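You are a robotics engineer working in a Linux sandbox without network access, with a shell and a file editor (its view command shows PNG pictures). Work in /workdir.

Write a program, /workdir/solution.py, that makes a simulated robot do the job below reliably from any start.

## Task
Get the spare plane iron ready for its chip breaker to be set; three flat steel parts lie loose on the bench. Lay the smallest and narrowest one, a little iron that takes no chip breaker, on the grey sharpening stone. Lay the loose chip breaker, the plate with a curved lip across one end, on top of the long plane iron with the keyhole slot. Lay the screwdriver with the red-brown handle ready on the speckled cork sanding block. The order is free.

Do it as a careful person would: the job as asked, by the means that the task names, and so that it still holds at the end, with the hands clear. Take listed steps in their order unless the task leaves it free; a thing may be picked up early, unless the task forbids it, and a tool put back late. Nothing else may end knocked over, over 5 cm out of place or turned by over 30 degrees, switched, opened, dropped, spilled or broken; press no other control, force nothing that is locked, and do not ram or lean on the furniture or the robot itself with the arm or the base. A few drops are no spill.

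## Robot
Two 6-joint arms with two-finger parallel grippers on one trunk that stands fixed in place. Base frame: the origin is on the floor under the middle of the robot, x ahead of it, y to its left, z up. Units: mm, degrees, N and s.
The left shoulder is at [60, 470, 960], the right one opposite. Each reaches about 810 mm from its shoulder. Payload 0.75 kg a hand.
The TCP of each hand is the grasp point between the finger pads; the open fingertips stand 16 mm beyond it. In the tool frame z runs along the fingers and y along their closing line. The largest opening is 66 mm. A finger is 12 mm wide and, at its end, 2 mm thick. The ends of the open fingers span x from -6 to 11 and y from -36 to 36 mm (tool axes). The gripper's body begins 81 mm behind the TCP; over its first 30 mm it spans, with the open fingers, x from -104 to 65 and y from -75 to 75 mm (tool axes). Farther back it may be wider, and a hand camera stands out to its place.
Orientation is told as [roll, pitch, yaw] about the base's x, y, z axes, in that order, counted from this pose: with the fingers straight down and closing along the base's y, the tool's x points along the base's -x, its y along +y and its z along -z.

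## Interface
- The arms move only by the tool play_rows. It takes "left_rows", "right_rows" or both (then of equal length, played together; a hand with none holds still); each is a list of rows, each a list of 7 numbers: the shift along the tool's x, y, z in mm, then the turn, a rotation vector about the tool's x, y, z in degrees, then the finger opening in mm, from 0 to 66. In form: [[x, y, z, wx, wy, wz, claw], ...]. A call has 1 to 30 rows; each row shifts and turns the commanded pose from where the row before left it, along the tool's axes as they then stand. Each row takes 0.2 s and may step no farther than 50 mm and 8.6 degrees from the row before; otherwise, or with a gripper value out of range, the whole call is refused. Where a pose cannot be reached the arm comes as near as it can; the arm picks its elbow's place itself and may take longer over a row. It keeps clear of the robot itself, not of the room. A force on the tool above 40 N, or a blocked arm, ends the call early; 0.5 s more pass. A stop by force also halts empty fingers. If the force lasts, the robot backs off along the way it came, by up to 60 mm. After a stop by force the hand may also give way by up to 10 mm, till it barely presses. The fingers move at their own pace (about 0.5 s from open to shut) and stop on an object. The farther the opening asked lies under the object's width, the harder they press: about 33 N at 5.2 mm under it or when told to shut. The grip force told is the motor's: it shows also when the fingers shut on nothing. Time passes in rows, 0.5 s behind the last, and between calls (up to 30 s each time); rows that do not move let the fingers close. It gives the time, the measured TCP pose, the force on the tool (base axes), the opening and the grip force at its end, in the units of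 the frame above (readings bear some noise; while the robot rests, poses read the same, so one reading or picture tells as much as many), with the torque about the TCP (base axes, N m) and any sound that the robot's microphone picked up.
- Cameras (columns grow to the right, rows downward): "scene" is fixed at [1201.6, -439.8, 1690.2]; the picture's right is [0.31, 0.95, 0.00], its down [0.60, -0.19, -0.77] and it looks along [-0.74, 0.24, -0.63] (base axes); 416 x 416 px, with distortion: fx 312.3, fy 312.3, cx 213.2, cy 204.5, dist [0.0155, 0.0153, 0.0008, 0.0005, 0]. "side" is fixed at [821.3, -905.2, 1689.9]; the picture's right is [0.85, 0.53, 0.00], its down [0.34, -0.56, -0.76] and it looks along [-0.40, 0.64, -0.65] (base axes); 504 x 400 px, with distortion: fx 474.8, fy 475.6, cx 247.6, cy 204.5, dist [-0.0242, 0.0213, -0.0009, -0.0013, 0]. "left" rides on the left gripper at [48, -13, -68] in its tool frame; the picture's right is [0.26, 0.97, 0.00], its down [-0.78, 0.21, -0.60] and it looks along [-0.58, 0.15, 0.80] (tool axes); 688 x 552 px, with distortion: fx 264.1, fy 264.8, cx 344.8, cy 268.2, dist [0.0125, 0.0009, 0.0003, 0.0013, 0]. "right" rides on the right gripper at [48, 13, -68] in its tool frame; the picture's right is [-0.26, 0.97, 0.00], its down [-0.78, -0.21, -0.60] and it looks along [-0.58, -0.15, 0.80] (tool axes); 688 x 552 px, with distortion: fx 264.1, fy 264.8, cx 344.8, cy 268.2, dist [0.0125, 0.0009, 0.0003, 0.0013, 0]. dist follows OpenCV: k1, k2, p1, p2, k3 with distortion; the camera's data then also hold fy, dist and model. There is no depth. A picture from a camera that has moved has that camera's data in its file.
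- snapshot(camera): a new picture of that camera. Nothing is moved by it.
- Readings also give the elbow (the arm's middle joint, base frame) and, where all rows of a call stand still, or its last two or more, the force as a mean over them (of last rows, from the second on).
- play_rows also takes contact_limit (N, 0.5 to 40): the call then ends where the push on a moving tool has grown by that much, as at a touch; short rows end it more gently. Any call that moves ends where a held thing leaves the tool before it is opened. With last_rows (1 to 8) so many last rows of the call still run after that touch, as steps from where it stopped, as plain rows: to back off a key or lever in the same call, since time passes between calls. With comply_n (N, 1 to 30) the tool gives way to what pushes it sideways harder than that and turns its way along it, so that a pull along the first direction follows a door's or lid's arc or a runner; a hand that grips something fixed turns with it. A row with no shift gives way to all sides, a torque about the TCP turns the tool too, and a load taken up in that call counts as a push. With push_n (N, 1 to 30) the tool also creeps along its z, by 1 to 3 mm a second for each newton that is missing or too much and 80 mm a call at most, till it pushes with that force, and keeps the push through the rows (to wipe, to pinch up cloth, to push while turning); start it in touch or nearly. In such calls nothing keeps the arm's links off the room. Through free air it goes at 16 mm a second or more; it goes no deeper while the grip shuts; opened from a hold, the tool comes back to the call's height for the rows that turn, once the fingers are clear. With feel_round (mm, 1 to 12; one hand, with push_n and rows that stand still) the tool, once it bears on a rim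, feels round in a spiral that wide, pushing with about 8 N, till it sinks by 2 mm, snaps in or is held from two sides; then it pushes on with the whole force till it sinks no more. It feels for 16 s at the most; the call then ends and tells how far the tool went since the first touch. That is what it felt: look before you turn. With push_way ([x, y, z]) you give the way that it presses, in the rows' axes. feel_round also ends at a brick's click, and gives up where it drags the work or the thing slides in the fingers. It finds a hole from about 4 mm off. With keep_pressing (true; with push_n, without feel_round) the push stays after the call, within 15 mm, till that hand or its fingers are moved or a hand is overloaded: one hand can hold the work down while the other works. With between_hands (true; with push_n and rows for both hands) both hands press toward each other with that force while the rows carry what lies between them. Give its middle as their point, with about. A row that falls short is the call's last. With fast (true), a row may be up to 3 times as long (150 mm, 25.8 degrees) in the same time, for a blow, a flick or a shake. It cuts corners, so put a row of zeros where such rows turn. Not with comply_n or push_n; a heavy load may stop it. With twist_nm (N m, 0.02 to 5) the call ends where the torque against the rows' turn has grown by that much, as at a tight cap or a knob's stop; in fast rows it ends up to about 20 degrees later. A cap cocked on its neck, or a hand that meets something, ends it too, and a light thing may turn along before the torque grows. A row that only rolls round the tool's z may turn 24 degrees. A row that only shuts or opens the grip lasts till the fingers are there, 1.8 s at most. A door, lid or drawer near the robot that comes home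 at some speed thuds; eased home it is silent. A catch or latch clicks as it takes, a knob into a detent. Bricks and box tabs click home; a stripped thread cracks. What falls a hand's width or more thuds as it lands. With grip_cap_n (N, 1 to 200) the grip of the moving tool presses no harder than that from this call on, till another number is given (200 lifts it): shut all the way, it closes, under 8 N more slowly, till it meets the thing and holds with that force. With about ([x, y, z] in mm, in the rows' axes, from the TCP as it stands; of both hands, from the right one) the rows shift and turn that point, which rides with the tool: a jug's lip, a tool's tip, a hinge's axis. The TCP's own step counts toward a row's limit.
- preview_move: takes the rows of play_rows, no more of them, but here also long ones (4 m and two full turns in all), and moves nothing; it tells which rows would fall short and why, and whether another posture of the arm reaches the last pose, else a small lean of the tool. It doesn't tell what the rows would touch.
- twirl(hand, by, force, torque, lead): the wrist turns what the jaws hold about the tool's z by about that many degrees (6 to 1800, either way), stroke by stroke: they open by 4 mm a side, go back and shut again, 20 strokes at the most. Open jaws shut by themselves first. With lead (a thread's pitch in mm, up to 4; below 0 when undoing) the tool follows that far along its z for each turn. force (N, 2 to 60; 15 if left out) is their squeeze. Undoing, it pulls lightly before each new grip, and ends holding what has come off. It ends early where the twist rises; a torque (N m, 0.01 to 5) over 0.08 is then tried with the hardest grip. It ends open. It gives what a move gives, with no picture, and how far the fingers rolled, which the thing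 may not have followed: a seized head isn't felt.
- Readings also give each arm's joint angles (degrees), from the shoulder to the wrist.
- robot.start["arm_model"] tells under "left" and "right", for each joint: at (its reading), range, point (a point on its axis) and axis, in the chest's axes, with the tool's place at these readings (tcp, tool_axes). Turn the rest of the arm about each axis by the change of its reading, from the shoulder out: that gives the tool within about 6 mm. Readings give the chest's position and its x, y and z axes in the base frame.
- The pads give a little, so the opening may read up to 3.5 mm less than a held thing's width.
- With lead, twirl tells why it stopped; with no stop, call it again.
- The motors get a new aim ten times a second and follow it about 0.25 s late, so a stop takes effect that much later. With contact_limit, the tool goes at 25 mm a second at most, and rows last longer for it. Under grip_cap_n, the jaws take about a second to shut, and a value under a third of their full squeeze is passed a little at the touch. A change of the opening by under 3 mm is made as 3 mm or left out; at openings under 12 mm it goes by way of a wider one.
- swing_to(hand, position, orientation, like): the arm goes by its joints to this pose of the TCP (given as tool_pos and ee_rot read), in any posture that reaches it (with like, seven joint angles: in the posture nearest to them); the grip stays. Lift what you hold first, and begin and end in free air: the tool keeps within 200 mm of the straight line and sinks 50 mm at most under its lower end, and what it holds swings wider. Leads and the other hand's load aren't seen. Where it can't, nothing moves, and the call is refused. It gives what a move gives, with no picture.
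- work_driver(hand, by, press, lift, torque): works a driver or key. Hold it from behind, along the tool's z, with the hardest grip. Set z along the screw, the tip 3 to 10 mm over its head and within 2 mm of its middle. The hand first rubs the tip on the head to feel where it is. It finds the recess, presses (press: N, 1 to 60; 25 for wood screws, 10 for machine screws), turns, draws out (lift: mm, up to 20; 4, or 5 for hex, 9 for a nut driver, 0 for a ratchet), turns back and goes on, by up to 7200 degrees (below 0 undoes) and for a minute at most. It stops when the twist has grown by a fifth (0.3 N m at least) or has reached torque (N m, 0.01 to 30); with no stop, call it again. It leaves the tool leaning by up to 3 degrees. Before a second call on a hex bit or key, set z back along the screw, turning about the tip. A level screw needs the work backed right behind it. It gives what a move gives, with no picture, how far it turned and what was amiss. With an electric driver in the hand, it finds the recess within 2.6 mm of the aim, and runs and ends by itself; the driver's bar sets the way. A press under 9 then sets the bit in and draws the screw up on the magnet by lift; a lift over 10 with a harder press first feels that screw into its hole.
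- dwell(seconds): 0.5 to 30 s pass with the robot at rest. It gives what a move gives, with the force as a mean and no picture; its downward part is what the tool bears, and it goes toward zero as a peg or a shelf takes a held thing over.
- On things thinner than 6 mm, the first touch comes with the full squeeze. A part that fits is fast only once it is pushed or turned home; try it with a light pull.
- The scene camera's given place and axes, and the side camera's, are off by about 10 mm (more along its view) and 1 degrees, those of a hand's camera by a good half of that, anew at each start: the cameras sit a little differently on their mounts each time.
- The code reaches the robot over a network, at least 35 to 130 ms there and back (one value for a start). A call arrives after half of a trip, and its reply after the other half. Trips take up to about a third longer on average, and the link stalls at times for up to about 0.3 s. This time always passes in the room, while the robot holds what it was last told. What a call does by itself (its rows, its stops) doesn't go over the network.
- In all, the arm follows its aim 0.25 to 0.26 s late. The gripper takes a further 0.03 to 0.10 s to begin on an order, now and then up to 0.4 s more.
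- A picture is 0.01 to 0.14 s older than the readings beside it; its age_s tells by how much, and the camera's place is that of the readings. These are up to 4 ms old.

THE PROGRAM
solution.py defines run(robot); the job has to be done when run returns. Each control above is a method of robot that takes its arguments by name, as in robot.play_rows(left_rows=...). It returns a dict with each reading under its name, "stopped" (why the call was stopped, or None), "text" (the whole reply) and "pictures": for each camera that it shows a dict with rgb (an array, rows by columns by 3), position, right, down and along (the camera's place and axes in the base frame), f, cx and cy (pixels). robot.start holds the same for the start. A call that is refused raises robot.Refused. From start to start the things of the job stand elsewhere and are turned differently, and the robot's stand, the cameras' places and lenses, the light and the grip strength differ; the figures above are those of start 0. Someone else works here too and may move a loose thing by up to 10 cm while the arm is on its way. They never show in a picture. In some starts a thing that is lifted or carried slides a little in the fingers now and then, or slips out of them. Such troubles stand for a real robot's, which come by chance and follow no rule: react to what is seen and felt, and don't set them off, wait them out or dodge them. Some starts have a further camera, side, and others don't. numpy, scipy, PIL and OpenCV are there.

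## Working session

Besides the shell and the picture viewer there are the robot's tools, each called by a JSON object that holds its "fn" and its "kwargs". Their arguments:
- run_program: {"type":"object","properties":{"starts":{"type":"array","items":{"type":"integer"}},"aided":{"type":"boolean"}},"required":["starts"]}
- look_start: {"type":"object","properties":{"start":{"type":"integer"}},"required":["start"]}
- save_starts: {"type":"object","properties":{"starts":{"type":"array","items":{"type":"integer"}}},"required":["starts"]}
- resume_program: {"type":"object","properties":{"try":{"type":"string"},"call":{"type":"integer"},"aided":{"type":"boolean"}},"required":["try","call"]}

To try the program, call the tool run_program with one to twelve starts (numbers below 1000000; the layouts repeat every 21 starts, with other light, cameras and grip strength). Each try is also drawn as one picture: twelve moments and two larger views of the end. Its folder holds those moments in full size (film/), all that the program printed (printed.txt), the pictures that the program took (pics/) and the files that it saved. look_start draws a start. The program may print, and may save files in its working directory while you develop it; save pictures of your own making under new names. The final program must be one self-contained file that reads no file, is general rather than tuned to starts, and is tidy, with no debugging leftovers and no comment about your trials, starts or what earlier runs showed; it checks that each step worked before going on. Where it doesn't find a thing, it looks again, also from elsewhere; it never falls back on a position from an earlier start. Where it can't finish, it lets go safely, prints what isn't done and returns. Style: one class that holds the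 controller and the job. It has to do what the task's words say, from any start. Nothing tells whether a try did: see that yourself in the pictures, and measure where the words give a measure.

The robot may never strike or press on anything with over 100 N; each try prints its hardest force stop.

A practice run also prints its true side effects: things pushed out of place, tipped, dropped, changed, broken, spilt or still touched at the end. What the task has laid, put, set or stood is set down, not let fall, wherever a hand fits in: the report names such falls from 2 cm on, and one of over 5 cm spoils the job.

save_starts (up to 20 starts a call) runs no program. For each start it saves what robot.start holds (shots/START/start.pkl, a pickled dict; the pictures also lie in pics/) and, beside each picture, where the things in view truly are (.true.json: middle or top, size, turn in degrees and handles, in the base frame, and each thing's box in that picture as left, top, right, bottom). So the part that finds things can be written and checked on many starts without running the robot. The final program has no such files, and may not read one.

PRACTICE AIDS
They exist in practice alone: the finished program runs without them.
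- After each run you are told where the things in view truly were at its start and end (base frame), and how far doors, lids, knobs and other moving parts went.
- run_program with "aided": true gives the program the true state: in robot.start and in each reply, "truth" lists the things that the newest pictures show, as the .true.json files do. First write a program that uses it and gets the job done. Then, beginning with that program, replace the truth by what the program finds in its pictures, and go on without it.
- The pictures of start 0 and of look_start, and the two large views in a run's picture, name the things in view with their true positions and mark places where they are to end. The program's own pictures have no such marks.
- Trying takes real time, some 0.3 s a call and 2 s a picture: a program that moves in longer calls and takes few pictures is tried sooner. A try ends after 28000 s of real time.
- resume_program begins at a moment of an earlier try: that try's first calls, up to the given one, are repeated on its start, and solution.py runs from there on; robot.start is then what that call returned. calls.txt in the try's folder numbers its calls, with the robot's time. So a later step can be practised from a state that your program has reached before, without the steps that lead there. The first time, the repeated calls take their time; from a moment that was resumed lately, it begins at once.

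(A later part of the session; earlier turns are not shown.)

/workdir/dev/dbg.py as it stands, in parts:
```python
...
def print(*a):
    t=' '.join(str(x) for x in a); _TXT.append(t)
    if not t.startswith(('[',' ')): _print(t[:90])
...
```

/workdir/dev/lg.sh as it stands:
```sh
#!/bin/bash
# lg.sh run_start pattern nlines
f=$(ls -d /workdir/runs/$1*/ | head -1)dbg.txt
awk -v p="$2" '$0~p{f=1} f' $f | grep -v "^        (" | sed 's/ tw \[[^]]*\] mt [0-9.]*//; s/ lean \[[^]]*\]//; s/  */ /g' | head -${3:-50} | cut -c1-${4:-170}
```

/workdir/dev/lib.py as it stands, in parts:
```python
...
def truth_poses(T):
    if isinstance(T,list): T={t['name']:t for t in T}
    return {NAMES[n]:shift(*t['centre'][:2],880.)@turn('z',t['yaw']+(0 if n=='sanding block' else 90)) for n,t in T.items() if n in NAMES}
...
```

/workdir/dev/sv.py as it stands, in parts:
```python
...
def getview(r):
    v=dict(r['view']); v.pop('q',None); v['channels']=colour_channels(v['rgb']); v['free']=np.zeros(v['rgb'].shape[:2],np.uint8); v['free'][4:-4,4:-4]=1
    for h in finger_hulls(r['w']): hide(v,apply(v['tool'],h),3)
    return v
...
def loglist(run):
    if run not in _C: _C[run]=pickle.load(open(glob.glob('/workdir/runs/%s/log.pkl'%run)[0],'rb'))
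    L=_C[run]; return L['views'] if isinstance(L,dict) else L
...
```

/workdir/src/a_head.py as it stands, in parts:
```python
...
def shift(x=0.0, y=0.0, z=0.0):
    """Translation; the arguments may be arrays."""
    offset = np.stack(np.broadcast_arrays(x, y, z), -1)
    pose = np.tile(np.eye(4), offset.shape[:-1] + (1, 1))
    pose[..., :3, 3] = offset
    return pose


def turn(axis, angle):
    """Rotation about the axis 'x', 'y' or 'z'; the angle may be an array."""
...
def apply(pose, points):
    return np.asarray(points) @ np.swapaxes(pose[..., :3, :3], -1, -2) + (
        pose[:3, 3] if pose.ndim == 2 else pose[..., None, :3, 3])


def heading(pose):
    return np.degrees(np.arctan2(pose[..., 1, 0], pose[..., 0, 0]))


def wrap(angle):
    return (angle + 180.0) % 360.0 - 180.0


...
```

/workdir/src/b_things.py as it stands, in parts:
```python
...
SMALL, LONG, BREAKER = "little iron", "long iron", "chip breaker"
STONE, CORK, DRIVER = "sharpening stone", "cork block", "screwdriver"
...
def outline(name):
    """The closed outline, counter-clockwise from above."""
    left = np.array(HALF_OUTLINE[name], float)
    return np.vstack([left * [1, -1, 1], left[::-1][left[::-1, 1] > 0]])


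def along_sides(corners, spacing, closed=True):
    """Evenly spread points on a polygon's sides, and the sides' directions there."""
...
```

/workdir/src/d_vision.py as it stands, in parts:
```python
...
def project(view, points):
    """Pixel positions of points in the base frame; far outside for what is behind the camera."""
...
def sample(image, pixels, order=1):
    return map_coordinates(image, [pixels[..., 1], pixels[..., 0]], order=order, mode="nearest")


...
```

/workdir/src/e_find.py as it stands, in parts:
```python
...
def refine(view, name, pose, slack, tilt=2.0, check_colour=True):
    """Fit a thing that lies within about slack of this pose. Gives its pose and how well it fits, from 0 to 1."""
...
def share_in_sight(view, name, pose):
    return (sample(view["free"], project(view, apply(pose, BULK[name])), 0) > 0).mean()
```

{"fn": "run_program", "kwargs": {"starts": [21,22,23,26,30], "aided": true}}

```text
start 21: the program ran to its end; ended at 629 s after 458 calls; force stops 8, the hardest at 40 N; side effects: none; picture: runs/012_start21/film.png
truly, at the start (base frame, mm): block plane iron middle [514.0, -26.0, 881.0], turned -71.0 degrees; diamond sharpening stone middle [540.0, -220.0, 893.0], turned 90.0 degrees; spare chip breaker middle [440.0, 123.0, 888.0], turned 0.0 degrees; spare iron middle [504.0, -82.0, 883.0], turned -63.0 degrees; chip breaker screwdriver middle [651.0, 264.0, 890.0], turned 88.0 degrees; sanding block middle [538.0, 89.0, 895.0], turned -171.0 degrees; beeswax block middle [560.0, 400.0, 891.0], turned 70.0 degrees
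truly, at the end (base frame, mm): block plane iron middle [538.0, -217.0, 907.0], turned -91.0 degrees; diamond sharpening stone middle [540.0, -220.0, 893.0], turned 90.0 degrees; spare chip breaker middle [496.0, -86.0, 890.0], turned -63.0 degrees; spare iron middle [505.0, -83.0, 881.0], turned -63.0 degrees; chip breaker screwdriver middle [547.0, 92.0, 920.0], turned 88.0 degrees; sanding block middle [540.0, 90.0, 895.0], turned -170.0 degrees; smoothing plane cam lever middle [512.0, -488.0, 988.0], turned to -0.0 degrees (shut 0.0, open 95.0); smoothing plane iron middle [508.0, -509.0, 950.0], turned -8.0 degrees; smoothing plane lever cap middle [505.0, -535.0, 939.0], turned -8.0 degrees; smoothing plane middle [507.0, -516.0, 942.0], turned -8.0 degrees; smoothing plane depth wheel middle [510.0, -496.0, 914.0], turned to 60.0 degrees (shut -120.0, open 240.0); smoothing plane chip breaker middle [505.0, -533.0, 932.0], turned -8.0 degrees; jack plane cam lever middle [613.0, -465.0, 988.0], turned to -0.0 degrees (shut 0.0, open 95.0); jack plane lateral lever middle [616.0, -442.0, 986.0], turned to 0.0 degrees (shut -24.0, open 24.0); beeswax block middle [560.0, 400.0, 891.0], turned 70.0 degrees; jack plane iron middle [609.0, -485.0, 950.0], turned -9.0 degrees
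truly, parts that move: smoothing plane lateral lever turns from -24 (shut) to 24 (open) degrees: 0 at the start, 0 to 0 on the way, 0 at the end; jack plane lateral lever turns from -24 (shut) to 24 (open) degrees: 0 at the start, 0 to 0 on the way, 0 at the end; jack plane cam lever turns from 0 (shut) to 95 (open) degrees: -0 at the start, -0 to -0 on the way, -0 at the end; jack plane depth wheel turns from -120 (shut) to 240 (open) degrees: 60 at the start, 60 to 60 on the way, 60 at the end; spare chip breaker screw turns from 0 (shut) to 180 (open) degrees: 179.9 at the start, 167 to 179.9 on the way, 167.9 at the end; smoothing plane cam lever turns from 0 (shut) to 95 (open) degrees: -0 at the start, -0 to -0 on the way, -0 at the end; smoothing plane depth wheel turns from -120 (shut) to 240 (open) degrees: 60 at the start, 60 to 60 on the way, 60 at the end; short jack plane depth wheel turns from -120 (shut) to 240 (open) degrees: 60 at the start, 60 to 60 on the way, 60 at the end
transfer failed: DROP
transfer failed: it isn't in the fingers
transfer failed: it isn't in the fingers
transfer failed: it isn't in the fingers
transfer failed: it isn't in the fingers
transfer failed: DROP
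transfer failed: DROP
transfer failed: stopped in row 11 (right hand): the held thing left the tool
transfer failed: DROP
transfer failed: DROP
still_in_place failed: it isn't where it was
transfer failed: it isn't where it was
transfer failed: it isn't where it was
transfer failed: it isn't where it was
transfer failed: it isn't where it was
transfer failed: it isn't where it was
transfer failed: it isn't where it was
transfer failed: it isn't where it was
transfer failed: it isn't where it was
transfer failed: it isn't where it was
transfer failed: it isn't where it was
not done: little iron

start 22: the program ran to its end; ended at 413 s after 274 calls; force stops 1, the hardest at 40 N; side effects: none; picture: runs/012_start22/film.png
truly, at the start (base frame, mm): block plane iron middle [499.0, -17.0, 881.0], turned -89.0 degrees; diamond sharpening stone middle [540.0, -220.0, 893.0], turned 90.0 degrees; spare chip breaker middle [440.0, 123.0, 888.0], turned 0.0 degrees; spare iron middle [504.0, -82.0, 881.0], turned -63.0 degrees; chip breaker screwdriver middle [519.0, 298.0, 890.0], turned 109.0 degrees; sanding block middle [584.0, 78.0, 895.0], turned 167.0 degrees; spare chip breaker screw middle [440.0, 142.0, 883.0], turned to 179.9 degrees (shut 0.0, open 180.0); smoothing plane lateral lever middle [515.0, -465.0, 985.0], turned to 0.0 degrees (shut -24.0, open 24.0); smoothing plane iron middle [508.0, -509.0, 950.0], turned -8.0 degrees; smoothing plane middle [507.0, -516.0, 942.0], turned -8.0 degrees; jack plane cam lever middle [613.0, -465.0, 988.0], turned to -0.0 degrees (shut 0.0, open 95.0)
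truly, at the end (base frame, mm): block plane iron middle [541.0, -219.0, 907.0], turned -90.0 degrees; diamond sharpening stone middle [540.0, -220.0, 893.0], turned 90.0 degrees; spare chip breaker middle [499.0, -89.0, 891.0], turned -63.0 degrees; spare iron middle [507.0, -88.0, 881.0], turned -63.0 degrees; chip breaker screwdriver middle [606.0, 72.0, 920.0], turned 67.0 degrees; sanding block middle [585.0, 79.0, 895.0], turned 167.0 degrees; smoothing plane cam lever middle [512.0, -488.0, 988.0], turned to -0.0 degrees (shut 0.0, open 95.0); smoothing plane iron middle [508.0, -509.0, 950.0], turned -8.0 degrees; smoothing plane lever cap middle [505.0, -535.0, 939.0], turned -8.0 degrees; smoothing plane middle [507.0, -516.0, 942.0], turned -8.0 degrees; smoothing plane depth wheel middle [510.0, -496.0, 914.0], turned to 60.0 degrees (shut -120.0, open 240.0); smoothing plane chip breaker middle [505.0, -533.0, 932.0], turned -8.0 degrees; jack plane cam lever middle [613.0, -465.0, 988.0], turned to -0.0 degrees (shut 0.0, open 95.0); beeswax block middle [560.0, 400.0, 891.0], turned 70.0 degrees; jack plane iron middle [609.0, -485.0, 950.0], turned -9.0 degrees; jack plane lever cap middle [605.0, -511.0, 939.0], turned -9.0 degrees
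truly, parts that move: spare chip breaker screw turns from 0 (shut) to 180 (open) degrees: 179.9 at the start, 177.1 to 180 on the way, 177.1 at the end; smoothing plane lateral lever turns from -24 (shut) to 24 (open) degrees: 0 at the start, 0 to 0 on the way, 0 at the end; jack plane cam lever turns from 0 (shut) to 95 (open) degrees: -0 at the start, -0 to -0 on the way, -0 at the end; jack plane depth wheel turns from -120 (shut) to 240 (open) degrees: 60 at the start, 60 to 60 on the way, 60 at the end; smoothing plane cam lever turns from 0 (shut) to 95 (open) degrees: -0 at the start, -0 to -0 on the way, -0 at the end; smoothing plane depth wheel turns from -120 (shut) to 240 (open) degrees: 60 at the start, 60 to 60 on the way, 60 at the end; jack plane lateral lever turns from -24 (shut) to 24 (open) degrees: 0 at the start, 0 to 0 on the way, 0 at the end; short jack plane cam lever turns from 0 (shut) to 95 (open) degrees: -0 at the start, -0 to -0 on the way, -0 at the end
transfer failed: stopped in row 7 (right hand): the held thing left the tool
transfer failed: DROP
transfer failed: stopped in row 5 (right hand): the held thing left the tool
transfer failed: DROP
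still_in_place failed: it isn't where it was
transfer failed: it isn't where it was
transfer failed: it isn't where it was
transfer failed: it isn't where it was
transfer failed: it isn't where it was
transfer failed: it isn't where it was
transfer failed: it isn't where it was
transfer failed: it isn't where it was
transfer failed: it isn't where it was
transfer failed: it isn't where it was
transfer failed: it isn't where it was
not done: little iron

start 23: the program ran to its end; ended at 383 s after 280 calls; force stops 3, the hardest at 40 N; side effects: none; picture: runs/012_start23/film.png
truly, at the start (base frame, mm): block plane iron middle [507.0, 119.0, 881.0], turned -2.0 degrees; diamond sharpening stone middle [511.0, -216.0, 893.0], turned -84.0 degrees; spare chip breaker middle [440.0, 123.0, 888.0], turned 0.0 degrees; spare iron middle [504.0, -82.0, 881.0], turned -63.0 degrees; chip breaker screwdriver middle [447.0, 284.0, 890.0], turned -179.0 degrees; sanding block middle [617.0, 125.0, 895.0], turned 168.0 degrees; spare chip breaker screw middle [440.0, 142.0, 883.0], turned to 179.9 degrees (shut 0.0, open 180.0); beeswax block middle [560.0, 400.0, 891.0], turned 70.0 degrees; smoothing plane lateral lever middle [515.0, -465.0, 985.0], turned to 0.0 degrees (shut -24.0, open 24.0)
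truly, at the end (base frame, mm): block plane iron middle [514.0, -213.0, 907.0], turned -84.0 degrees; diamond sharpening stone middle [511.0, -216.0, 893.0], turned -84.0 degrees; spare chip breaker middle [497.0, -82.0, 891.0], turned -63.0 degrees; spare iron middle [504.0, -82.0, 881.0], turned -63.0 degrees; chip breaker screwdriver middle [632.0, 133.0, 920.0], turned 67.0 degrees; sanding block middle [617.0, 125.0, 895.0], turned 168.0 degrees; smoothing plane lateral lever middle [515.0, -465.0, 985.0], turned to 0.0 degrees (shut -24.0, open 24.0); smoothing plane cam lever middle [512.0, -488.0, 988.0], turned to -0.0 degrees (shut 0.0, open 95.0); smoothing plane iron middle [508.0, -509.0, 950.0], turned -8.0 degrees; smoothing plane lever cap middle [505.0, -535.0, 939.0], turned -8.0 degrees; smoothing plane middle [507.0, -516.0, 942.0], turned -8.0 degrees; smoothing plane depth wheel middle [510.0, -496.0, 914.0], turned to 60.0 degrees (shut -120.0, open 240.0); smoothing plane chip breaker middle [505.0, -533.0, 932.0], turned -8.0 degrees; jack plane cam lever middle [613.0, -465.0, 988.0], turned to -0.0 degrees (shut 0.0, open 95.0); jack plane lateral lever middle [616.0, -442.0, 986.0], turned to 0.0 degrees (shut -24.0, open 24.0); beeswax block middle [560.0, 400.0, 891.0], turned 70.0 degrees
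truly, parts that move: spare chip breaker screw turns from 0 (shut) to 180 (open) degrees: 179.9 at the start, 175.1 to 179.9 on the way, 177.3 at the end; smoothing plane lateral lever turns from -24 (shut) to 24 (open) degrees: 0 at the start, 0 to 0 on the way, 0 at the end; smoothing plane cam lever turns from 0 (shut) to 95 (open) degrees: -0 at the start, -0 to -0 on the way, -0 at the end; smoothing plane depth wheel turns from -120 (shut) to 240 (open) degrees: 60 at the start, 60 to 60 on the way, 60 at the end; jack plane cam lever turns from 0 (shut) to 95 (open) degrees: -0 at the start, -0 to -0 on the way, -0 at the end; jack plane lateral lever turns from -24 (shut) to 24 (open) degrees: 0 at the start, 0 to 0 on the way, 0 at the end; short jack plane depth wheel turns from -120 (shut) to 240 (open) degrees: 60 at the start, 60 to 60 on the way, 60 at the end; short jack plane cam lever turns from 0 (shut) to 95 (open) degrees: -0 at the start, -0 to -0 on the way, -0 at the end
transfer failed: DROP
transfer failed: DROP
transfer failed: stopped in row 4 (right hand): the held thing left the tool
transfer failed: DROP
transfer failed: DROP
transfer failed: DROP
transfer failed: DROP
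done

start 26: the program ran to its end; ended at 361 s after 268 calls; force stops 2, the hardest at 40 N; side effects: none; picture: runs/012_start26/film.png
truly, at the start (base frame, mm): block plane iron middle [434.0, -74.0, 881.0], turned -13.0 degrees; diamond sharpening stone middle [518.0, -266.0, 893.0], turned -83.0 degrees; spare chip breaker middle [440.0, 73.0, 888.0], turned 0.0 degrees; spare iron middle [504.0, -132.0, 881.0], turned -63.0 degrees; chip breaker screwdriver middle [405.0, 277.0, 890.0], turned 51.0 degrees; sanding block middle [626.0, 109.0, 895.0], turned 0.0 degrees; spare chip breaker screw middle [440.0, 92.0, 883.0], turned to 179.9 degrees (shut 0.0, open 180.0); beeswax block middle [560.0, 350.0, 891.0], turned 70.0 degrees
truly, at the end (base frame, mm): block plane iron middle [550.0, -269.0, 907.0], turned -83.0 degrees; diamond sharpening stone middle [575.0, -282.0, 893.0], turned -82.0 degrees; spare chip breaker middle [502.0, -142.0, 891.0], turned -56.0 degrees; spare iron middle [509.0, -140.0, 881.0], turned -56.0 degrees; chip breaker screwdriver middle [648.0, 104.0, 920.0], turned 80.0 degrees; sanding block middle [626.0, 109.0, 895.0], turned 1.0 degrees; smoothing plane lateral lever middle [515.0, -515.0, 985.0], turned to 0.0 degrees (shut -24.0, open 24.0); smoothing plane cam lever middle [512.0, -538.0, 988.0], turned to -0.0 degrees (shut 0.0, open 95.0); smoothing plane iron middle [508.0, -559.0, 950.0], turned -8.0 degrees; smoothing plane depth wheel middle [510.0, -546.0, 914.0], turned to 60.0 degrees (shut -120.0, open 240.0); smoothing plane middle [507.0, -566.0, 942.0], turned -8.0 degrees; smoothing plane chip breaker middle [505.0, -583.0, 932.0], turned -8.0 degrees; jack plane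 cam lever middle [613.0, -515.0, 988.0], turned to -0.0 degrees (shut 0.0, open 95.0); beeswax block middle [560.0, 350.0, 891.0], turned 70.0 degrees; jack plane iron middle [609.0, -535.0, 950.0], turned -9.0 degrees; jack plane lever cap middle [605.0, -561.0, 939.0], turned -9.0 degrees
truly, parts that move: spare chip breaker screw turns from 0 (shut) to 180 (open) degrees: 179.9 at the start, 177.9 to 179.9 on the way, 178.6 at the end; smoothing plane depth wheel turns from -120 (shut) to 240 (open) degrees: 60 at the start, 60 to 60 on the way, 60 at the end; jack plane depth wheel turns from -120 (shut) to 240 (open) degrees: 60 at the start, 60 to 60 on the way, 60 at the end; smoothing plane lateral lever turns from -24 (shut) to 24 (open) degrees: 0 at the start, 0 to 0 on the way, 0 at the end; smoothing plane cam lever turns from 0 (shut) to 95 (open) degrees: -0 at the start, -0 to -0 on the way, -0 at the end; jack plane lateral lever turns from -24 (shut) to 24 (open) degrees: 0 at the start, 0 to 0 on the way, 0 at the end; jack plane cam lever turns from 0 (shut) to 95 (open) degrees: -0 at the start, -0 to -0 on the way, -0 at the end; short jack plane depth wheel turns from -120 (shut) to 240 (open) degrees: 60 at the start, 60 to 60 on the way, 60 at the end
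transfer failed: DROP
transfer failed: DROP
transfer failed: DROP
transfer failed: it isn't in the fingers
transfer failed: DROP
transfer failed: DROP
transfer failed: DROP
transfer failed: it has moved
transfer failed: it has moved
done

start 30: the program ran to its end; ended at 450 s after 261 calls; force stops 0; side effects: none; picture: runs/012_start30/film.png
truly, at the start (base frame, mm): block plane iron middle [511.0, 39.0, 881.0], turned -117.0 degrees; diamond sharpening stone middle [609.0, -159.0, 893.0], turned -87.0 degrees; spare chip breaker middle [490.0, 173.0, 888.0], turned 0.0 degrees; spare iron middle [554.0, -32.0, 881.0], turned -63.0 degrees; chip breaker screwdriver middle [487.0, 450.0, 890.0], turned 165.0 degrees; sanding block middle [650.0, 238.0, 895.0], turned 17.0 degrees; smoothing plane lever cap middle [555.0, -485.0, 939.0], turned -8.0 degrees; smoothing plane chip breaker middle [555.0, -483.0, 932.0], turned -8.0 degrees; poplar batten middle [599.0, -586.0, 884.0], turned -7.0 degrees; smoothing plane iron middle [558.0, -459.0, 950.0], turned -8.0 degrees; smoothing plane cam lever middle [562.0, -438.0, 988.0], turned to -0.0 degrees (shut 0.0, open 95.0); smoothing plane middle [557.0, -466.0, 942.0], turned -8.0 degrees; smoothing plane depth wheel middle [560.0, -446.0, 914.0], turned to 60.0 degrees (shut -120.0, open 240.0); jack plane lever cap middle [655.0, -461.0, 939.0], turned -9.0 degrees; jack plane chip breaker middle [656.0, -458.0, 933.0], turned -9.0 degrees; jack plane iron middle [659.0, -435.0, 950.0], turned -9.0 degrees
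truly, at the end (base frame, mm): block plane iron middle [603.0, -153.0, 907.0], turned 92.0 degrees; diamond sharpening stone middle [609.0, -159.0, 893.0], turned -87.0 degrees; spare chip breaker middle [598.0, 110.0, 888.0], turned -31.0 degrees; spare iron middle [554.0, -32.0, 881.0], turned -63.0 degrees; chip breaker screwdriver middle [573.0, 387.0, 899.0], turned 126.0 degrees; sanding block middle [650.0, 238.0, 895.0], turned 17.0 degrees; smoothing plane cam lever middle [562.0, -438.0, 988.0], turned to -0.0 degrees (shut 0.0, open 95.0); smoothing plane iron middle [558.0, -459.0, 950.0], turned -8.0 degrees; smoothing plane lever cap middle [555.0, -485.0, 939.0], turned -8.0 degrees; smoothing plane chip breaker middle [555.0, -483.0, 932.0], turned -8.0 degrees; smoothing plane middle [557.0, -466.0, 942.0], turned -8.0 degrees; smoothing plane depth wheel middle [560.0, -446.0, 914.0], turned to 60.0 degrees (shut -120.0, open 240.0); jack plane cam lever middle [663.0, -415.0, 988.0], turned to -0.0 degrees (shut 0.0, open 95.0); jack plane lateral lever middle [666.0, -392.0, 986.0], turned to 0.0 degrees (shut -24.0, open 24.0); beeswax block middle [610.0, 450.0, 891.0], turned 70.0 degrees; jack plane iron middle [659.0, -435.0, 950.0], turned -9.0 degrees
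truly, parts that move: smoothing plane cam lever turns from 0 (shut) to 95 (open) degrees: -0 at the start, -0 to -0 on the way, -0 at the end; smoothing plane depth wheel turns from -120 (shut) to 240 (open) degrees: 60 at the start, 60 to 60 on the way, 60 at the end; jack plane cam lever turns from 0 (shut) to 95 (open) degrees: -0 at the start, -0 to -0 on the way, -0 at the end; jack plane lateral lever turns from -24 (shut) to 24 (open) degrees: 0 at the start, 0 to 0 on the way, 0 at the end; spare chip breaker screw turns from 0 (shut) to 180 (open) degrees: 179.9 at the start, 178.8 to 179.9 on the way, 179.1 at the end; smoothing plane lateral lever turns from -24 (shut) to 24 (open) degrees: 0 at the start, 0 to 0 on the way, 0 at the end; short jack plane depth wheel turns from -120 (shut) to 240 (open) degrees: 60 at the start, 60 to 60 on the way, 60 at the end; short jack plane cam lever turns from 0 (shut) to 95 (open) degrees: -0 at the start, -0 to -0 on the way, -0 at the end
transfer failed: DROP
transfer failed: DROP
transfer failed: DROP
transfer failed: DROP
transfer failed: it has moved
transfer failed: no hand finds a way to move it
transfer failed: no hand finds a way to move it
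transfer failed: no hand finds a way to move it
transfer failed: no hand finds a way to move it
transfer failed: no hand finds a way to move it
transfer failed: no hand finds a way to move it
transfer failed: no hand finds a way to move it
transfer failed: DROP
transfer failed: it isn't where it was
transfer failed: it isn't where it was
transfer failed: it isn't where it was
transfer failed: it isn't where it was
transfer failed: it isn't where it was
transfer failed: it isn't where it was
transfer failed: it isn't where it was
transfer failed: it isn't where it was
transfer failed: it isn't where it was
transfer failed: no hand finds a way to move it
transfer failed: no hand finds a way to move it
transfer failed: no hand finds a way to move it
transfer failed: no hand finds a way to move it
transfer failed: no hand finds a way to move it
transfer failed: no hand finds a way to move it
transfer failed: no hand finds a way to move it
transfer failed: no hand finds a way to move it
transfer failed: no hand finds a way to move it
transfer failed: no hand finds a way to move it
transfer failed: it isn't where it was
transfer failed: it isn't where it was
transfer failed: it isn't where it was
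transfer failed: it isn't where it was
transfer failed: it isn't where it was
transfer failed: it isn't where it was
transfer failed: it isn't where it was
transfer failed: it isn't where it was
transfer failed: it isn't where it was
transfer failed: it isn't where it was
not done: chip breaker, screwdriver
```

```bash
cd /workdir; cat > dev/ev.sh <<'E'
#!/bin/bash
# ev.sh run_start from to : events only
f=$(ls -d /workdir/runs/$1/ | head -1)dbg.txt
grep "== [gr]\|DROP \|STOP\|failed\|plan\|fingers 0" $f | grep -v "== recover\|failed: DROP\|failed: stopped" | sed 's/  */ /g; s/; the commanded.*//; s/ F \[.*w / w /' | sed -n "${2:-1},${3:-60}p" | cut -c1-120
E
chmod +x dev/ev.sh; dev/ev.sh 012_start21 1 32; dev/lg.sh 012_start21 "still_in" 14; echo; dev/lg.sh 012_start22 "still_in" 14;  echo; dev/ev.sh 012_start30 18 50
```

```text
 plan little iron 15.5 right [ 0. 25. -30.] None
 plan little iron 9.6 right [ 0. 20. -30.] None
[ 15 31.5] == grasp little iron
[ 38 54.4] fingers 0.0 r tip [489.5 -31.3 880.7] dir 17 w 34.2
[ 41 57.9] DROP little iron r tip [483.2 -42.9 923.5] dir 14 w 34.2
 plan little iron 6.9 right [ 0. 30. 30.] None
 plan little iron 9.5 right [ 0. 20. -30.] None
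[ 48 68.3] == grasp little iron
[ 60 82.5] fingers 0.0 r tip [481.4 -32.2 880.6] dir 18 w 34.2
 plan chip breaker 179.2 right [ 0. 40. -20.] None
 plan chip breaker 19.2 left [180. 25. 0.] [459.7 12. 105. ]
 plan chip breaker 2.0 left [180. 25. 0.] [459.7 12. 105. ]
[ 81 116.8] == grasp chip breaker
 STOP stopped in row 1 (left hand): the force on the tool passed its limit at 40 N (the readings are from after the stop
[112 149.8] fingers 0.0 l tip [433.4 120.5 888.1] dir -90 w 50.0
 plan chip breaker 4.4 right [ 0. 30. -10.] None
 plan chip breaker 2.9 right [ 0. 30. -10.] None
[130 177.6] == grasp chip breaker
 STOP stopped in row 1 (right hand): the force on the tool passed its limit at 40 N (the readings are from after the sto
[148 195.5] fingers 0.0 r tip [464.3 4.8 893.8] dir 103 w 0.0
transfer failed: it isn't in the fingers
 plan chip breaker 5.7 right [ 0. 35. 10.] None
 plan chip breaker 4.1 right [ 0. 35. 10.] None
[153 205.9] == grasp chip breaker
 STOP stopped in row 1 (right hand): the force on the tool passed its limit at 40 N (the readings are from after the sto
[170 223.9] fingers 0.0 r tip [457. 24.6 892.8] dir 102 w 0.0
transfer failed: it isn't in the fingers
 plan chip breaker 5.2 right [ 0. 20. -20.] None
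 plan chip breaker 3.6 right [ 0. 20. -20.] None
[175 234.8] == grasp chip breaker
 STOP stopped in row 1 (right hand): the force on the tool passed its limit at 40 N (the readings are from after the sto
[209 267.2] fingers 0.0 r tip [443.2 -6.8 893.3] dir 102 w 0.0
still_in_place failed: it isn't where it was
[405 524.0] == survey 
[407 527.4] see r tip [ 378.5 -199.4 1145.5] dir 18 F [-15.7 -15.3 -18.4] w 65.0
 sharpenin q1.00 at [ 536.9 -224.1 882.1 -1.2] d [-1.2 -3.4 2.8 -0.2]
 chip brea q0.87 at [493.4 -93.6 887.4 25.2] d [-7.7 -3.3 6.1 -0.8]
 little ir q0.88 at [ 491.3 -243.6 905.7 -1.5] d [-0.7 -0.5 -0.4 -0.2]
 plan little iron 14.0 right [ 0. 10. 0.] None
[407 527.4] == inspect little iron
[409 532.2] see r tip [ 481.8 -241.7 980.2] dir -1 F [3.3 2.5 7.3] w 65.0
 chip brea q1.00 at [499.3 -88.2 881.3 25.9] d [ 7.7 2.3 -6.2 0.7]
 sharpenin q0.99 at [ 541. -221.2 879. -1.1] d [ 4.1 3. -3.1 0.1]
transfer failed: it isn't where it was
[409 532.2] == recover 
[410 534.3] == survey 

still_in_place failed: it isn't where it was
[221 309.4] == survey 
[223 313.3] see r tip [ 379.5 -201.3 1145.9] dir 18 F [-14.8 -14.1 -16.5] w 64.8
 sharpenin q1.00 at [ 535.3 -225.4 883. -0.2] d [-2.2 0.2 3.2 0.1]
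 chip brea q0.91 at [ 490.6 -100.7 892.8 28.1] d [-8. 0.1 10.2 0.5]
 little ir q0.88 at [ 490.9 -246.1 904.5 -0.7] d [-1.8 1.3 -0.6 -0. ]
 plan little iron 3.7 right [ 0. 10. 0.] None
[223 313.3] == inspect little iron
[225 318.0] see r tip [ 481.1 -247.5 978.6] dir -1 F [1.8 1.2 6.9] w 64.8
 chip brea q0.97 at [497. -97.5 881.8 27.8] d [ 7.1 -0.2 -11. -0.3]
 sharpenin q1.00 at [ 538. -226.1 879. -0.1] d [ 2.7 -0.6 -4. 0.1]
 long iron q0.84 at [500.8 -97.1 884.2 25.2] d [-6.6 -4.4 2.8 -2.2]
transfer failed: it isn't where it was
[225 318.0] == recover 

[ 88 143.3] fingers 0.0 l tip [491.8 169.2 883.8] dir -90 w 49.8
[ 91 147.4] DROP chip breaker l tip [492.1 96.4 928.6] dir -91 w 49.8
 plan chip breaker 16.7 left [180. 25. 0.] [512.3 84. 75. ]
 plan chip breaker 13.9 left [180. 25. 0.] [512.3 84. 75. ]
[ 98 160.5] == grasp chip breaker
[111 174.5] fingers 0.0 l tip [493.8 94.4 883.7] dir -91 w 49.8
[114 178.6] DROP chip breaker l tip [512.8 84.4 928.9] dir -105 w 49.8
 plan chip breaker 13.5 right [ 0. 45. -20.] None
 plan chip breaker 12.1 right [ 0. 45. -10.] None
[122 194.0] == grasp chip breaker
transfer failed: it has moved
 plan chip breaker 16.9 left [180. 25. 10.] [492.3 60. 90. ]
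 plan chip breaker 3.9 right [ 0. 30. 0.] None
 plan chip breaker inf left [ 0. 5. -20.] None
transfer failed: no hand finds a way to move it
 plan chip breaker inf left [ 0. 5. -20.] None
transfer failed: no hand finds a way to move it
 plan chip breaker inf left [ 0. 5. -20.] None
transfer failed: no hand finds a way to move it
 plan chip breaker inf left [ 0. 5. -20.] None
transfer failed: no hand finds a way to move it
 plan chip breaker inf left [ 0. 5. -20.] None
transfer failed: no hand finds a way to move it
 plan chip breaker inf left [ 0. 5. -20.] None
transfer failed: no hand finds a way to move it
 plan chip breaker inf left [ 0. 5. -20.] None
transfer failed: no hand finds a way to move it
 plan screwdriver 2.3 left [180. 25. 10.] None
 plan screwdriver 0.3 left [180. 25. 10.] None
[141 233.4] == grasp screwdriver
[149 240.8] fingers 0.0 l tip [479.3 413. 888.7] dir 76 w 30.7
[152 245.8] DROP screwdriver l tip [536.9 356.7 948.6] dir 43 w 30.7
 plan screwdriver 2.3 left [180. 25. 10.] None
```

```bash
cd /workdir; dev/lg.sh 012_start21 "^.130 " 26 ; echo; dev/lg.sh 012_start30 "^.122 " 28; echo; dev/lg.sh 012_start30 "^.152 " 22
```

```text
[130 177.6] see r tip [470.3 -27.5 942.1] dir 105 F [-25.2 -20.8 -7. ] w 65.9
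 chip brea q0.95 at [465.6 12.9 878.1 103.8] d [ 0.4 -6.1 -2.7 -1. ]
 cork bloc q0.92 at [542.1 88.9 876.5 7.2] d [ 7.3 0.6 -3.1 -1.8]
 plan chip breaker 2.9 right [ 0. 30. -10.] None
[130 177.6] == grasp chip breaker
[133 181.7] settle [-0.9 -0.4 4.1] -> [-0.1 -0.3 -2.3] [ 0.2 -0.3 0.4] 2
[134 181.7] see r tip [467.9 3. 907.2] dir 103 F [16. 14.9 -2.3] w 65.9
 chip brea q1.00 at [464.2 15.1 877. 103.9] d [ 2.5 0.8 -1.1 0.1]
 cork bloc q0.84 at [540.6 88.9 876.3 7.3] d [-1.5 0.2 -0.2 0.1]
 room [7.6 7.6]
[136 184.4] settle [ 0.9 0.9 -1.9] -> [-0. 0.6 -1.1] [-0.2 0.3 -0.5] 1
[137 184.4] see r tip [466.5 6. 891.2] dir 104 F [ 4.5 5. -5.6] w 65.9
 chip brea q1.00 at [464.2 15.6 879.4 103.9] d [ 0.5 -0.1 2.4 -0. ]
[139 186.4] see r tip [467. 5.6 882.9] dir 104 F [23. 20.2 4.1] w 65.9
 chip brea q1.00 at [463.9 15.7 879.5 103.8] d [ 0.2 0.2 0.2 -0.1]
 cork bloc q0.87 at [539.5 89.3 879.6 7.9] d [-1. 0.5 3.3 0.6]
[141 188.2] see r tip [467.1 5.6 882.9] dir 103 F [15.1 10.1 19. ] w 65.9
 chip brea q1.00 at [463.8 15.7 879.7 103.8] d [ 0. 0.1 0.2 -0. ]
 cork bloc q0.82 at [539.5 88.3 879.6 8. ] d [-0.1 -1. 0. 0.1]
[143 190.2] see r tip [467.1 5.5 883. ] dir 103 F [ -7.5 -11.5 13.7] w 65.9
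 chip brea q1.00 at [463.9 15.7 879.8 103.7] d [-0. -0. 0.1 -0. ]
 cork bloc q0.79 at [539.3 86.5 879.8 7.3] d [-0.4 -1.7 0.2 -0.7]
[145 192.2] see r tip [467. 5.5 883.1] dir 103 F [-1.7 -5.9 17.6] w 65.9
 chip brea q1.00 at [463.8 15.7 879.7 103.6] d [ 0. 0.1 -0. -0.1]
 cork bloc q0.84 at [539.1 80.6 880.6 6.7] d [-0.9 -5.9 0.8 -0.5]
 STOP stopped in row 1 (right hand): the force on the tool passed its limit at 40 N (the readings are from after the stop); the commanded pose is now the measured one | 

[122 194.0] see r tip [495. 29.2 937.8] dir 76 F [-20.6 -16.8 -1.7] w 65.9
 chip brea q0.94 at [517.1 81.2 879.1 75.2] d [-9.3 -8.7 -6.5 -0.7]
 long iron q0.86 at [559.4 -35.1 879.2 27.1] d [-5. -7.3 1.1 -0.5]
 plan chip breaker 12.1 right [ 0. 45. -10.] None
[122 194.0] == grasp chip breaker
[123 196.9] settle [ 0.6 -0.2 -0.6] -> [ 0.6 -0.2 -0.6] [-0.1 -0.1 -0.3] 0
[124 196.9] see r tip [515.1 71.4 908.5] dir 76 F [5.5 4.8 5.9] w 65.9
transfer failed: it has moved
[124 196.9] == recover 
[125 198.8] == survey 
 plan chip breaker 16.9 left [180. 25. 10.] [492.3 60. 90. ]
[126 203.9] == inspect chip breaker
[128 208.1] see l tip [525.8 116.2 945.2] dir -105 F [-20.6 11.9 -3.9] w 65.9
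 chip brea q0.85 at [536.9 -31.8 879.2 34.1] d [-104.1 -48.1 0.2 -41.1]
 plan chip breaker 3.9 right [ 0. 30. 0.] None
[129 213.6] == inspect chip breaker
[131 217.1] see r tip [509.3 -49.7 940.8] dir 34 F [-16.1 -15.5 -1.6] w 65.9
 chip brea q0.92 at [592.5 92.3 884.1 58.2] d [115.5 71.5 4.8 24.1]
 little ir q0.73 at [ 608.8 -158.1 904.9 -177.6] d [ 0.9 -1.7 0.3 0.4]
 sharpenin q0.90 at [ 614.2 -163.7 878.6 3.5] d [-0. 1.7 -0.1 0.4]
 long iron q0.91 at [558.8 -37.7 880.1 27. ] d [-1.6 -2. 0.9 -0.1]
 plan chip breaker inf left [ 0. 5. -20.] None
transfer failed: no hand finds a way to move it
[131 217.1] == recover 
[132 220.1] == survey 
 plan chip breaker inf left [ 0. 5. -20.] None
transfer failed: no hand finds a way to move it
[132 220.1] == recover 

[152 245.8] DROP screwdriver l tip [536.9 356.7 948.6] dir 43 F [-15.3 6.8 -2.3] w 30.7
transfer failed: DROP
[154 248.6] == recover 
[155 249.6] == survey 
[157 253.2] see l tip [ 379.8 200.4 1148.1] dir -18 F [-14.9 14. -15. ] w 65.9
 screwdriv q1.00 at [ 573.3 394.8 879.8 -142.3] d [-13. -3.9 -0.2 -4.5]
 cork bloc q1.00 at [650.2 244.1 880.4 18. ] d [-0.5 -1.4 0.2 -0.2]
 long iron q0.83 at [563. -29.5 874.9 27.4] d [ 7.4 5.4 -5.2 0.4]
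 chip brea q1.00 at [595.1 116.5 885.1 59. ] d [22. 10.5 1.1 0.8]
 plan screwdriver 2.3 left [180. 25. 10.] None
[157 253.2] == inspect screwdriver
[159 258.0] see l tip [520.9 356. 953.8] dir 38 F [ 0.4 -1.4 5.7] w 65.9
transfer failed: it isn't where it was
[159 258.0] == recover 
[160 260.4] == survey 
[162 263.6] see l tip [ 378.1 200.3 1147. ] dir -18 F [-13.2 12.3 -14.6] w 65.9
 cork bloc q1.00 at [649.5 243.8 880.2 17.9] d [-0.7 -0.1 -0.2 -0.1]
 screwdriv q0.99 at [ 573.1 394.7 879.1 -142.3] d [ 0.2 0. -0.8 -0. ]
 long iron q0.83 at [561.6 -29.5 874.9 27.3] d [-1.2 0.7 -0. -0.1]
 chip brea q0.98 at [593.7 116.3 885.8 59.1] d [-0.8 1.1 0.6 0.1]
 plan screwdriver 2.3 left [180. 25. 10.] None
[162 263.6] == inspect screwdriver
```

```bash
cd /workdir/dev; nproc; grep -n "little ir q" ../runs/012_start22/dbg.txt | grep -v "(" | awk '{print}' | sed -n '8,16p' | cut -c1-110; python - <<'E'
from sv import *
for r in loglist('012_start22'):
    if SMALL in r['found'] and abs(r['found'][SMALL][0,3]-492)<12 and r['found'][SMALL][1,3]<-200: print(r['n'],end=' ')
E
python sv.py 012_start22 223 225 012_start30 128 159 012_start21 139 407
```

```text
2
78:        little ir q1.00 at [ 482.  -137.   881.    12.3] d [ 0.9 -0.2 -0.6  0.1] lean [0.5 0.9]
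84:        little ir q1.00 at [ 482.1 -137.3  880.6   12.4] d [ 0.1 -0.4 -0.4  0.1] lean [0.8 0.5]
87:        little ir q1.00 at [ 482.2 -137.   880.2   12.5] d [ 0.1  0.3 -0.4  0.1] lean [0.9 0.4]
98:        little ir q0.91 at [ 503.6 -144.4  883.4   13. ] d [-1.  -1.   3.4 -0. ] lean [0.2 0.4]
106:        little ir q1.00 at [ 504.  -143.5  881.2   13. ] d [ 0.6  0.8 -2.2  0.1] lean [0.2 0.6]
112:        little ir q1.00 at [ 504.5 -143.4  880.3   13. ] d [ 0.5 -0.  -1.   0. ] lean [0.3 0.5]
116:        little ir q1.00 at [ 504.6 -143.6  879.7   13.2] d [ 0.  -0.3 -0.5  0.2] lean [0.5 0.2]
118:        little ir q1.00 at [ 504.5 -143.8  879.3   13.3] d [-0.1 -0.2 -0.4  0.1] lean [0.6 0.3]
137:        little ir q0.80 at [ 542.8 -223.6  904.8   -0.1] d [ 0.8 -0.  -0.8  0.1] lean [-0.1 -0.1]
164 223 228 233 238 243 253 258 263 
```

View /workdir/tmp/m1.png

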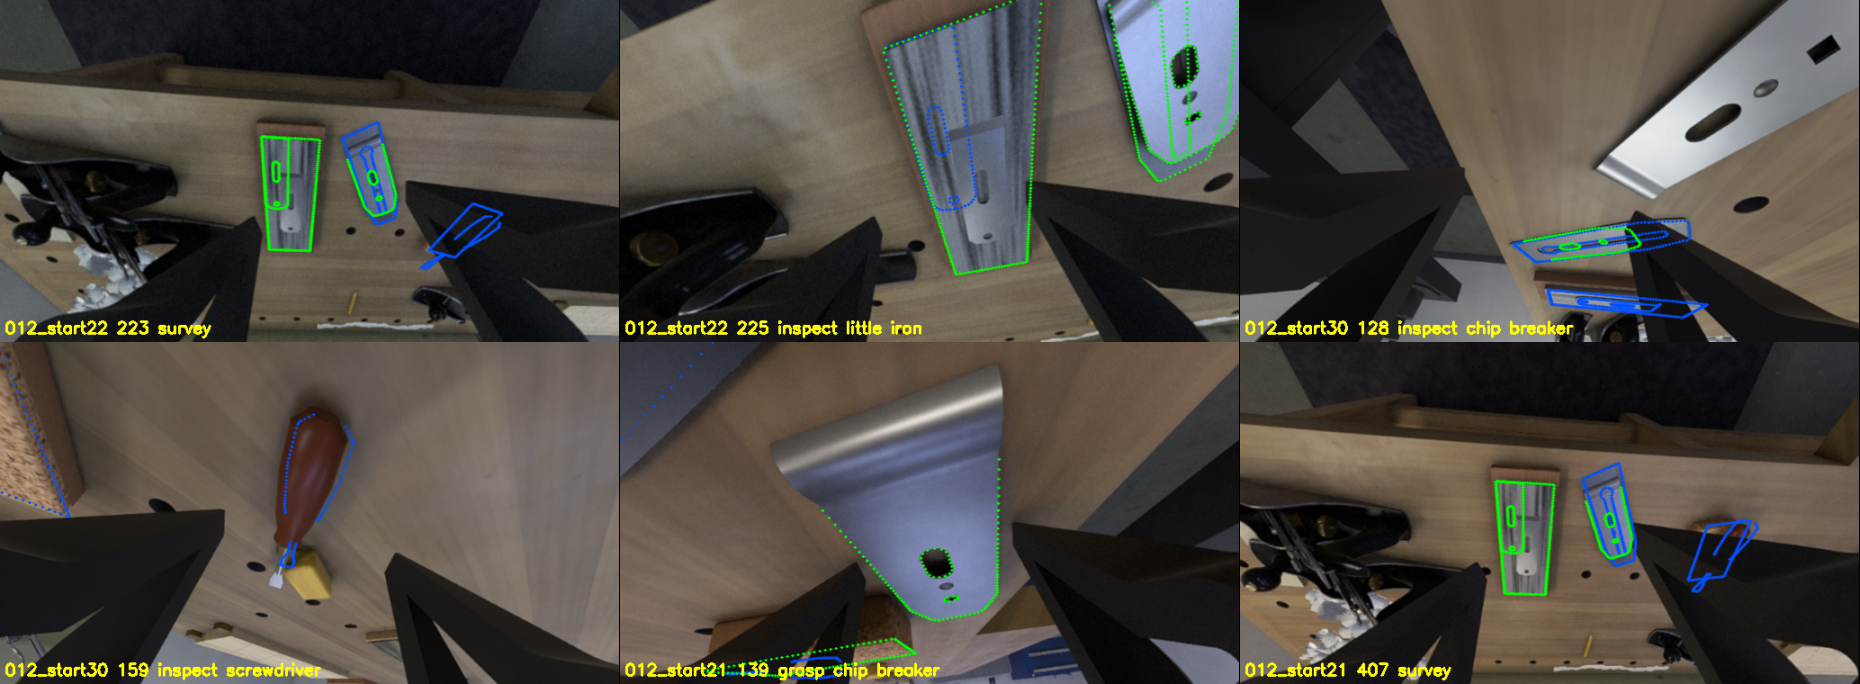

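```bash
cd /workdir/dev; cat > t15.py <<'E'
from sv import *
rng=np.random.default_rng(0)
def rough(v,pose):
    x,y=np.meshgrid(np.linspace(-42,36,27),np.r_[np.linspace(-15,-7,6),np.linspace(7,15,6)])
    p=project(v,apply(pose,np.stack([x,y,0*x+3],-1))); ok=sample(v['free'],p,0)>0
    b=sample(v['channels'][0],p); d=np.diff(b.reshape(2,6,-1),axis=1); m=ok.reshape(2,6,-1); m=m[:,1:]&m[:,:-1]
    return np.median(np.abs(d[m])) if m.sum()>20 else np.nan, np.median(np.abs(np.diff(b,axis=1)[ok[:,1:]&ok[:,:-1]])) if m.sum()>20 else np.nan
Tq=[];Fq=[]
for f in sorted(glob.glob('/workdir/runs/01[012]_start*/log.pkl')):
    run=f.split('/')[3]; k=0
    for r in loglist(run)[::-1]:
        if STONE not in r['found'] or r['held'] or not r['truth']: continue
        T={t['name']:t for t in r['truth']}
        if 'block plane iron' not in T or T['block plane iron']['centre'][2]<904 or 'diamond sharpening stone' not in T: continue
        tp=truth_poses(T); S=r['found'][STONE]
        if abs(wrap(heading(S)-heading(tp[STONE])))>90: S=S@turn('z',180.)
        P=S@np.linalg.inv(tp[STONE])@tp[SMALL]@shift(z=26); v=getview(r)
        if share_in_sight(v,SMALL,P)<0.6: continue
        k+=1
        if k>3: break
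        px=project(v,apply(S,along_sides(outline(STONE),3)[0])); cv2.polylines(v['free'],[np.rint(px).astype(np.int32)],True,0,5)
        p,q=max((refine(v,SMALL,P,s,2,False) for s in(4,8)),key=lambda f:f[1]); d=np.linalg.norm(v['camera'][:3,3]-P[:3,3])
        Tq.append((q,*rough(v,p),d))
        for i in range(14):
            G=S@shift(rng.uniform(-60,60),rng.uniform(-24,24),26)@turn('z',rng.choice([0,180.])+rng.normal()*3)
            g,q=refine(v,SMALL,G,10,2,False)
            if q>0.6 and (np.linalg.norm(g[:2,3]-p[:2,3])>12): Fq.append((q,*rough(v,g),d,np.linalg.norm(g[:2,3]-p[:2,3]),abs(wrap(heading(g)-heading(p)))))
    _C=None
np.set_printoptions(precision=3)
Tq=np.array(Tq);Fq=np.array(Fq); print(len(Tq),len(Fq)); print(np.percentile(Tq,[0,5,25,50,75,95,100],axis=0)); print(np.percentile(Fq,[0,5,25,50,75,95,100],axis=0)); print(Fq[np.argsort(-Fq[:,0])[:12]])
E
time python t15.py
```

```text
45 2
[[  0.614   0.005   0.005 155.434]
 [  0.709   0.007   0.006 156.985]
 [  0.789   0.014   0.012 161.873]
 [  0.879   0.017   0.015 183.342]
 [  0.968   0.02    0.018 203.488]
 [  0.988   0.025   0.026 408.95 ]
 [  1.      0.031   0.03  438.435]]
[[  0.611   0.021   0.026 177.87   14.009 179.65 ]
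 [  0.612   0.021   0.026 178.463  14.123 179.662]
 [  0.618   0.021   0.027 180.833  14.579 179.707]
 [  0.625   0.021   0.027 183.796  15.148 179.765]
 [  0.632   0.021   0.028 186.759  15.718 179.822]
 [  0.638   0.021   0.028 189.13   16.173 179.868]
 [  0.639   0.021   0.028 189.722  16.287 179.879]]
[[  0.639   0.021   0.026 189.722  16.287 179.879]
 [  0.611   0.021   0.028 177.87   14.009 179.65 ]]
real	0m16.636s
user	0m13.781s
sys	0m2.099s
```

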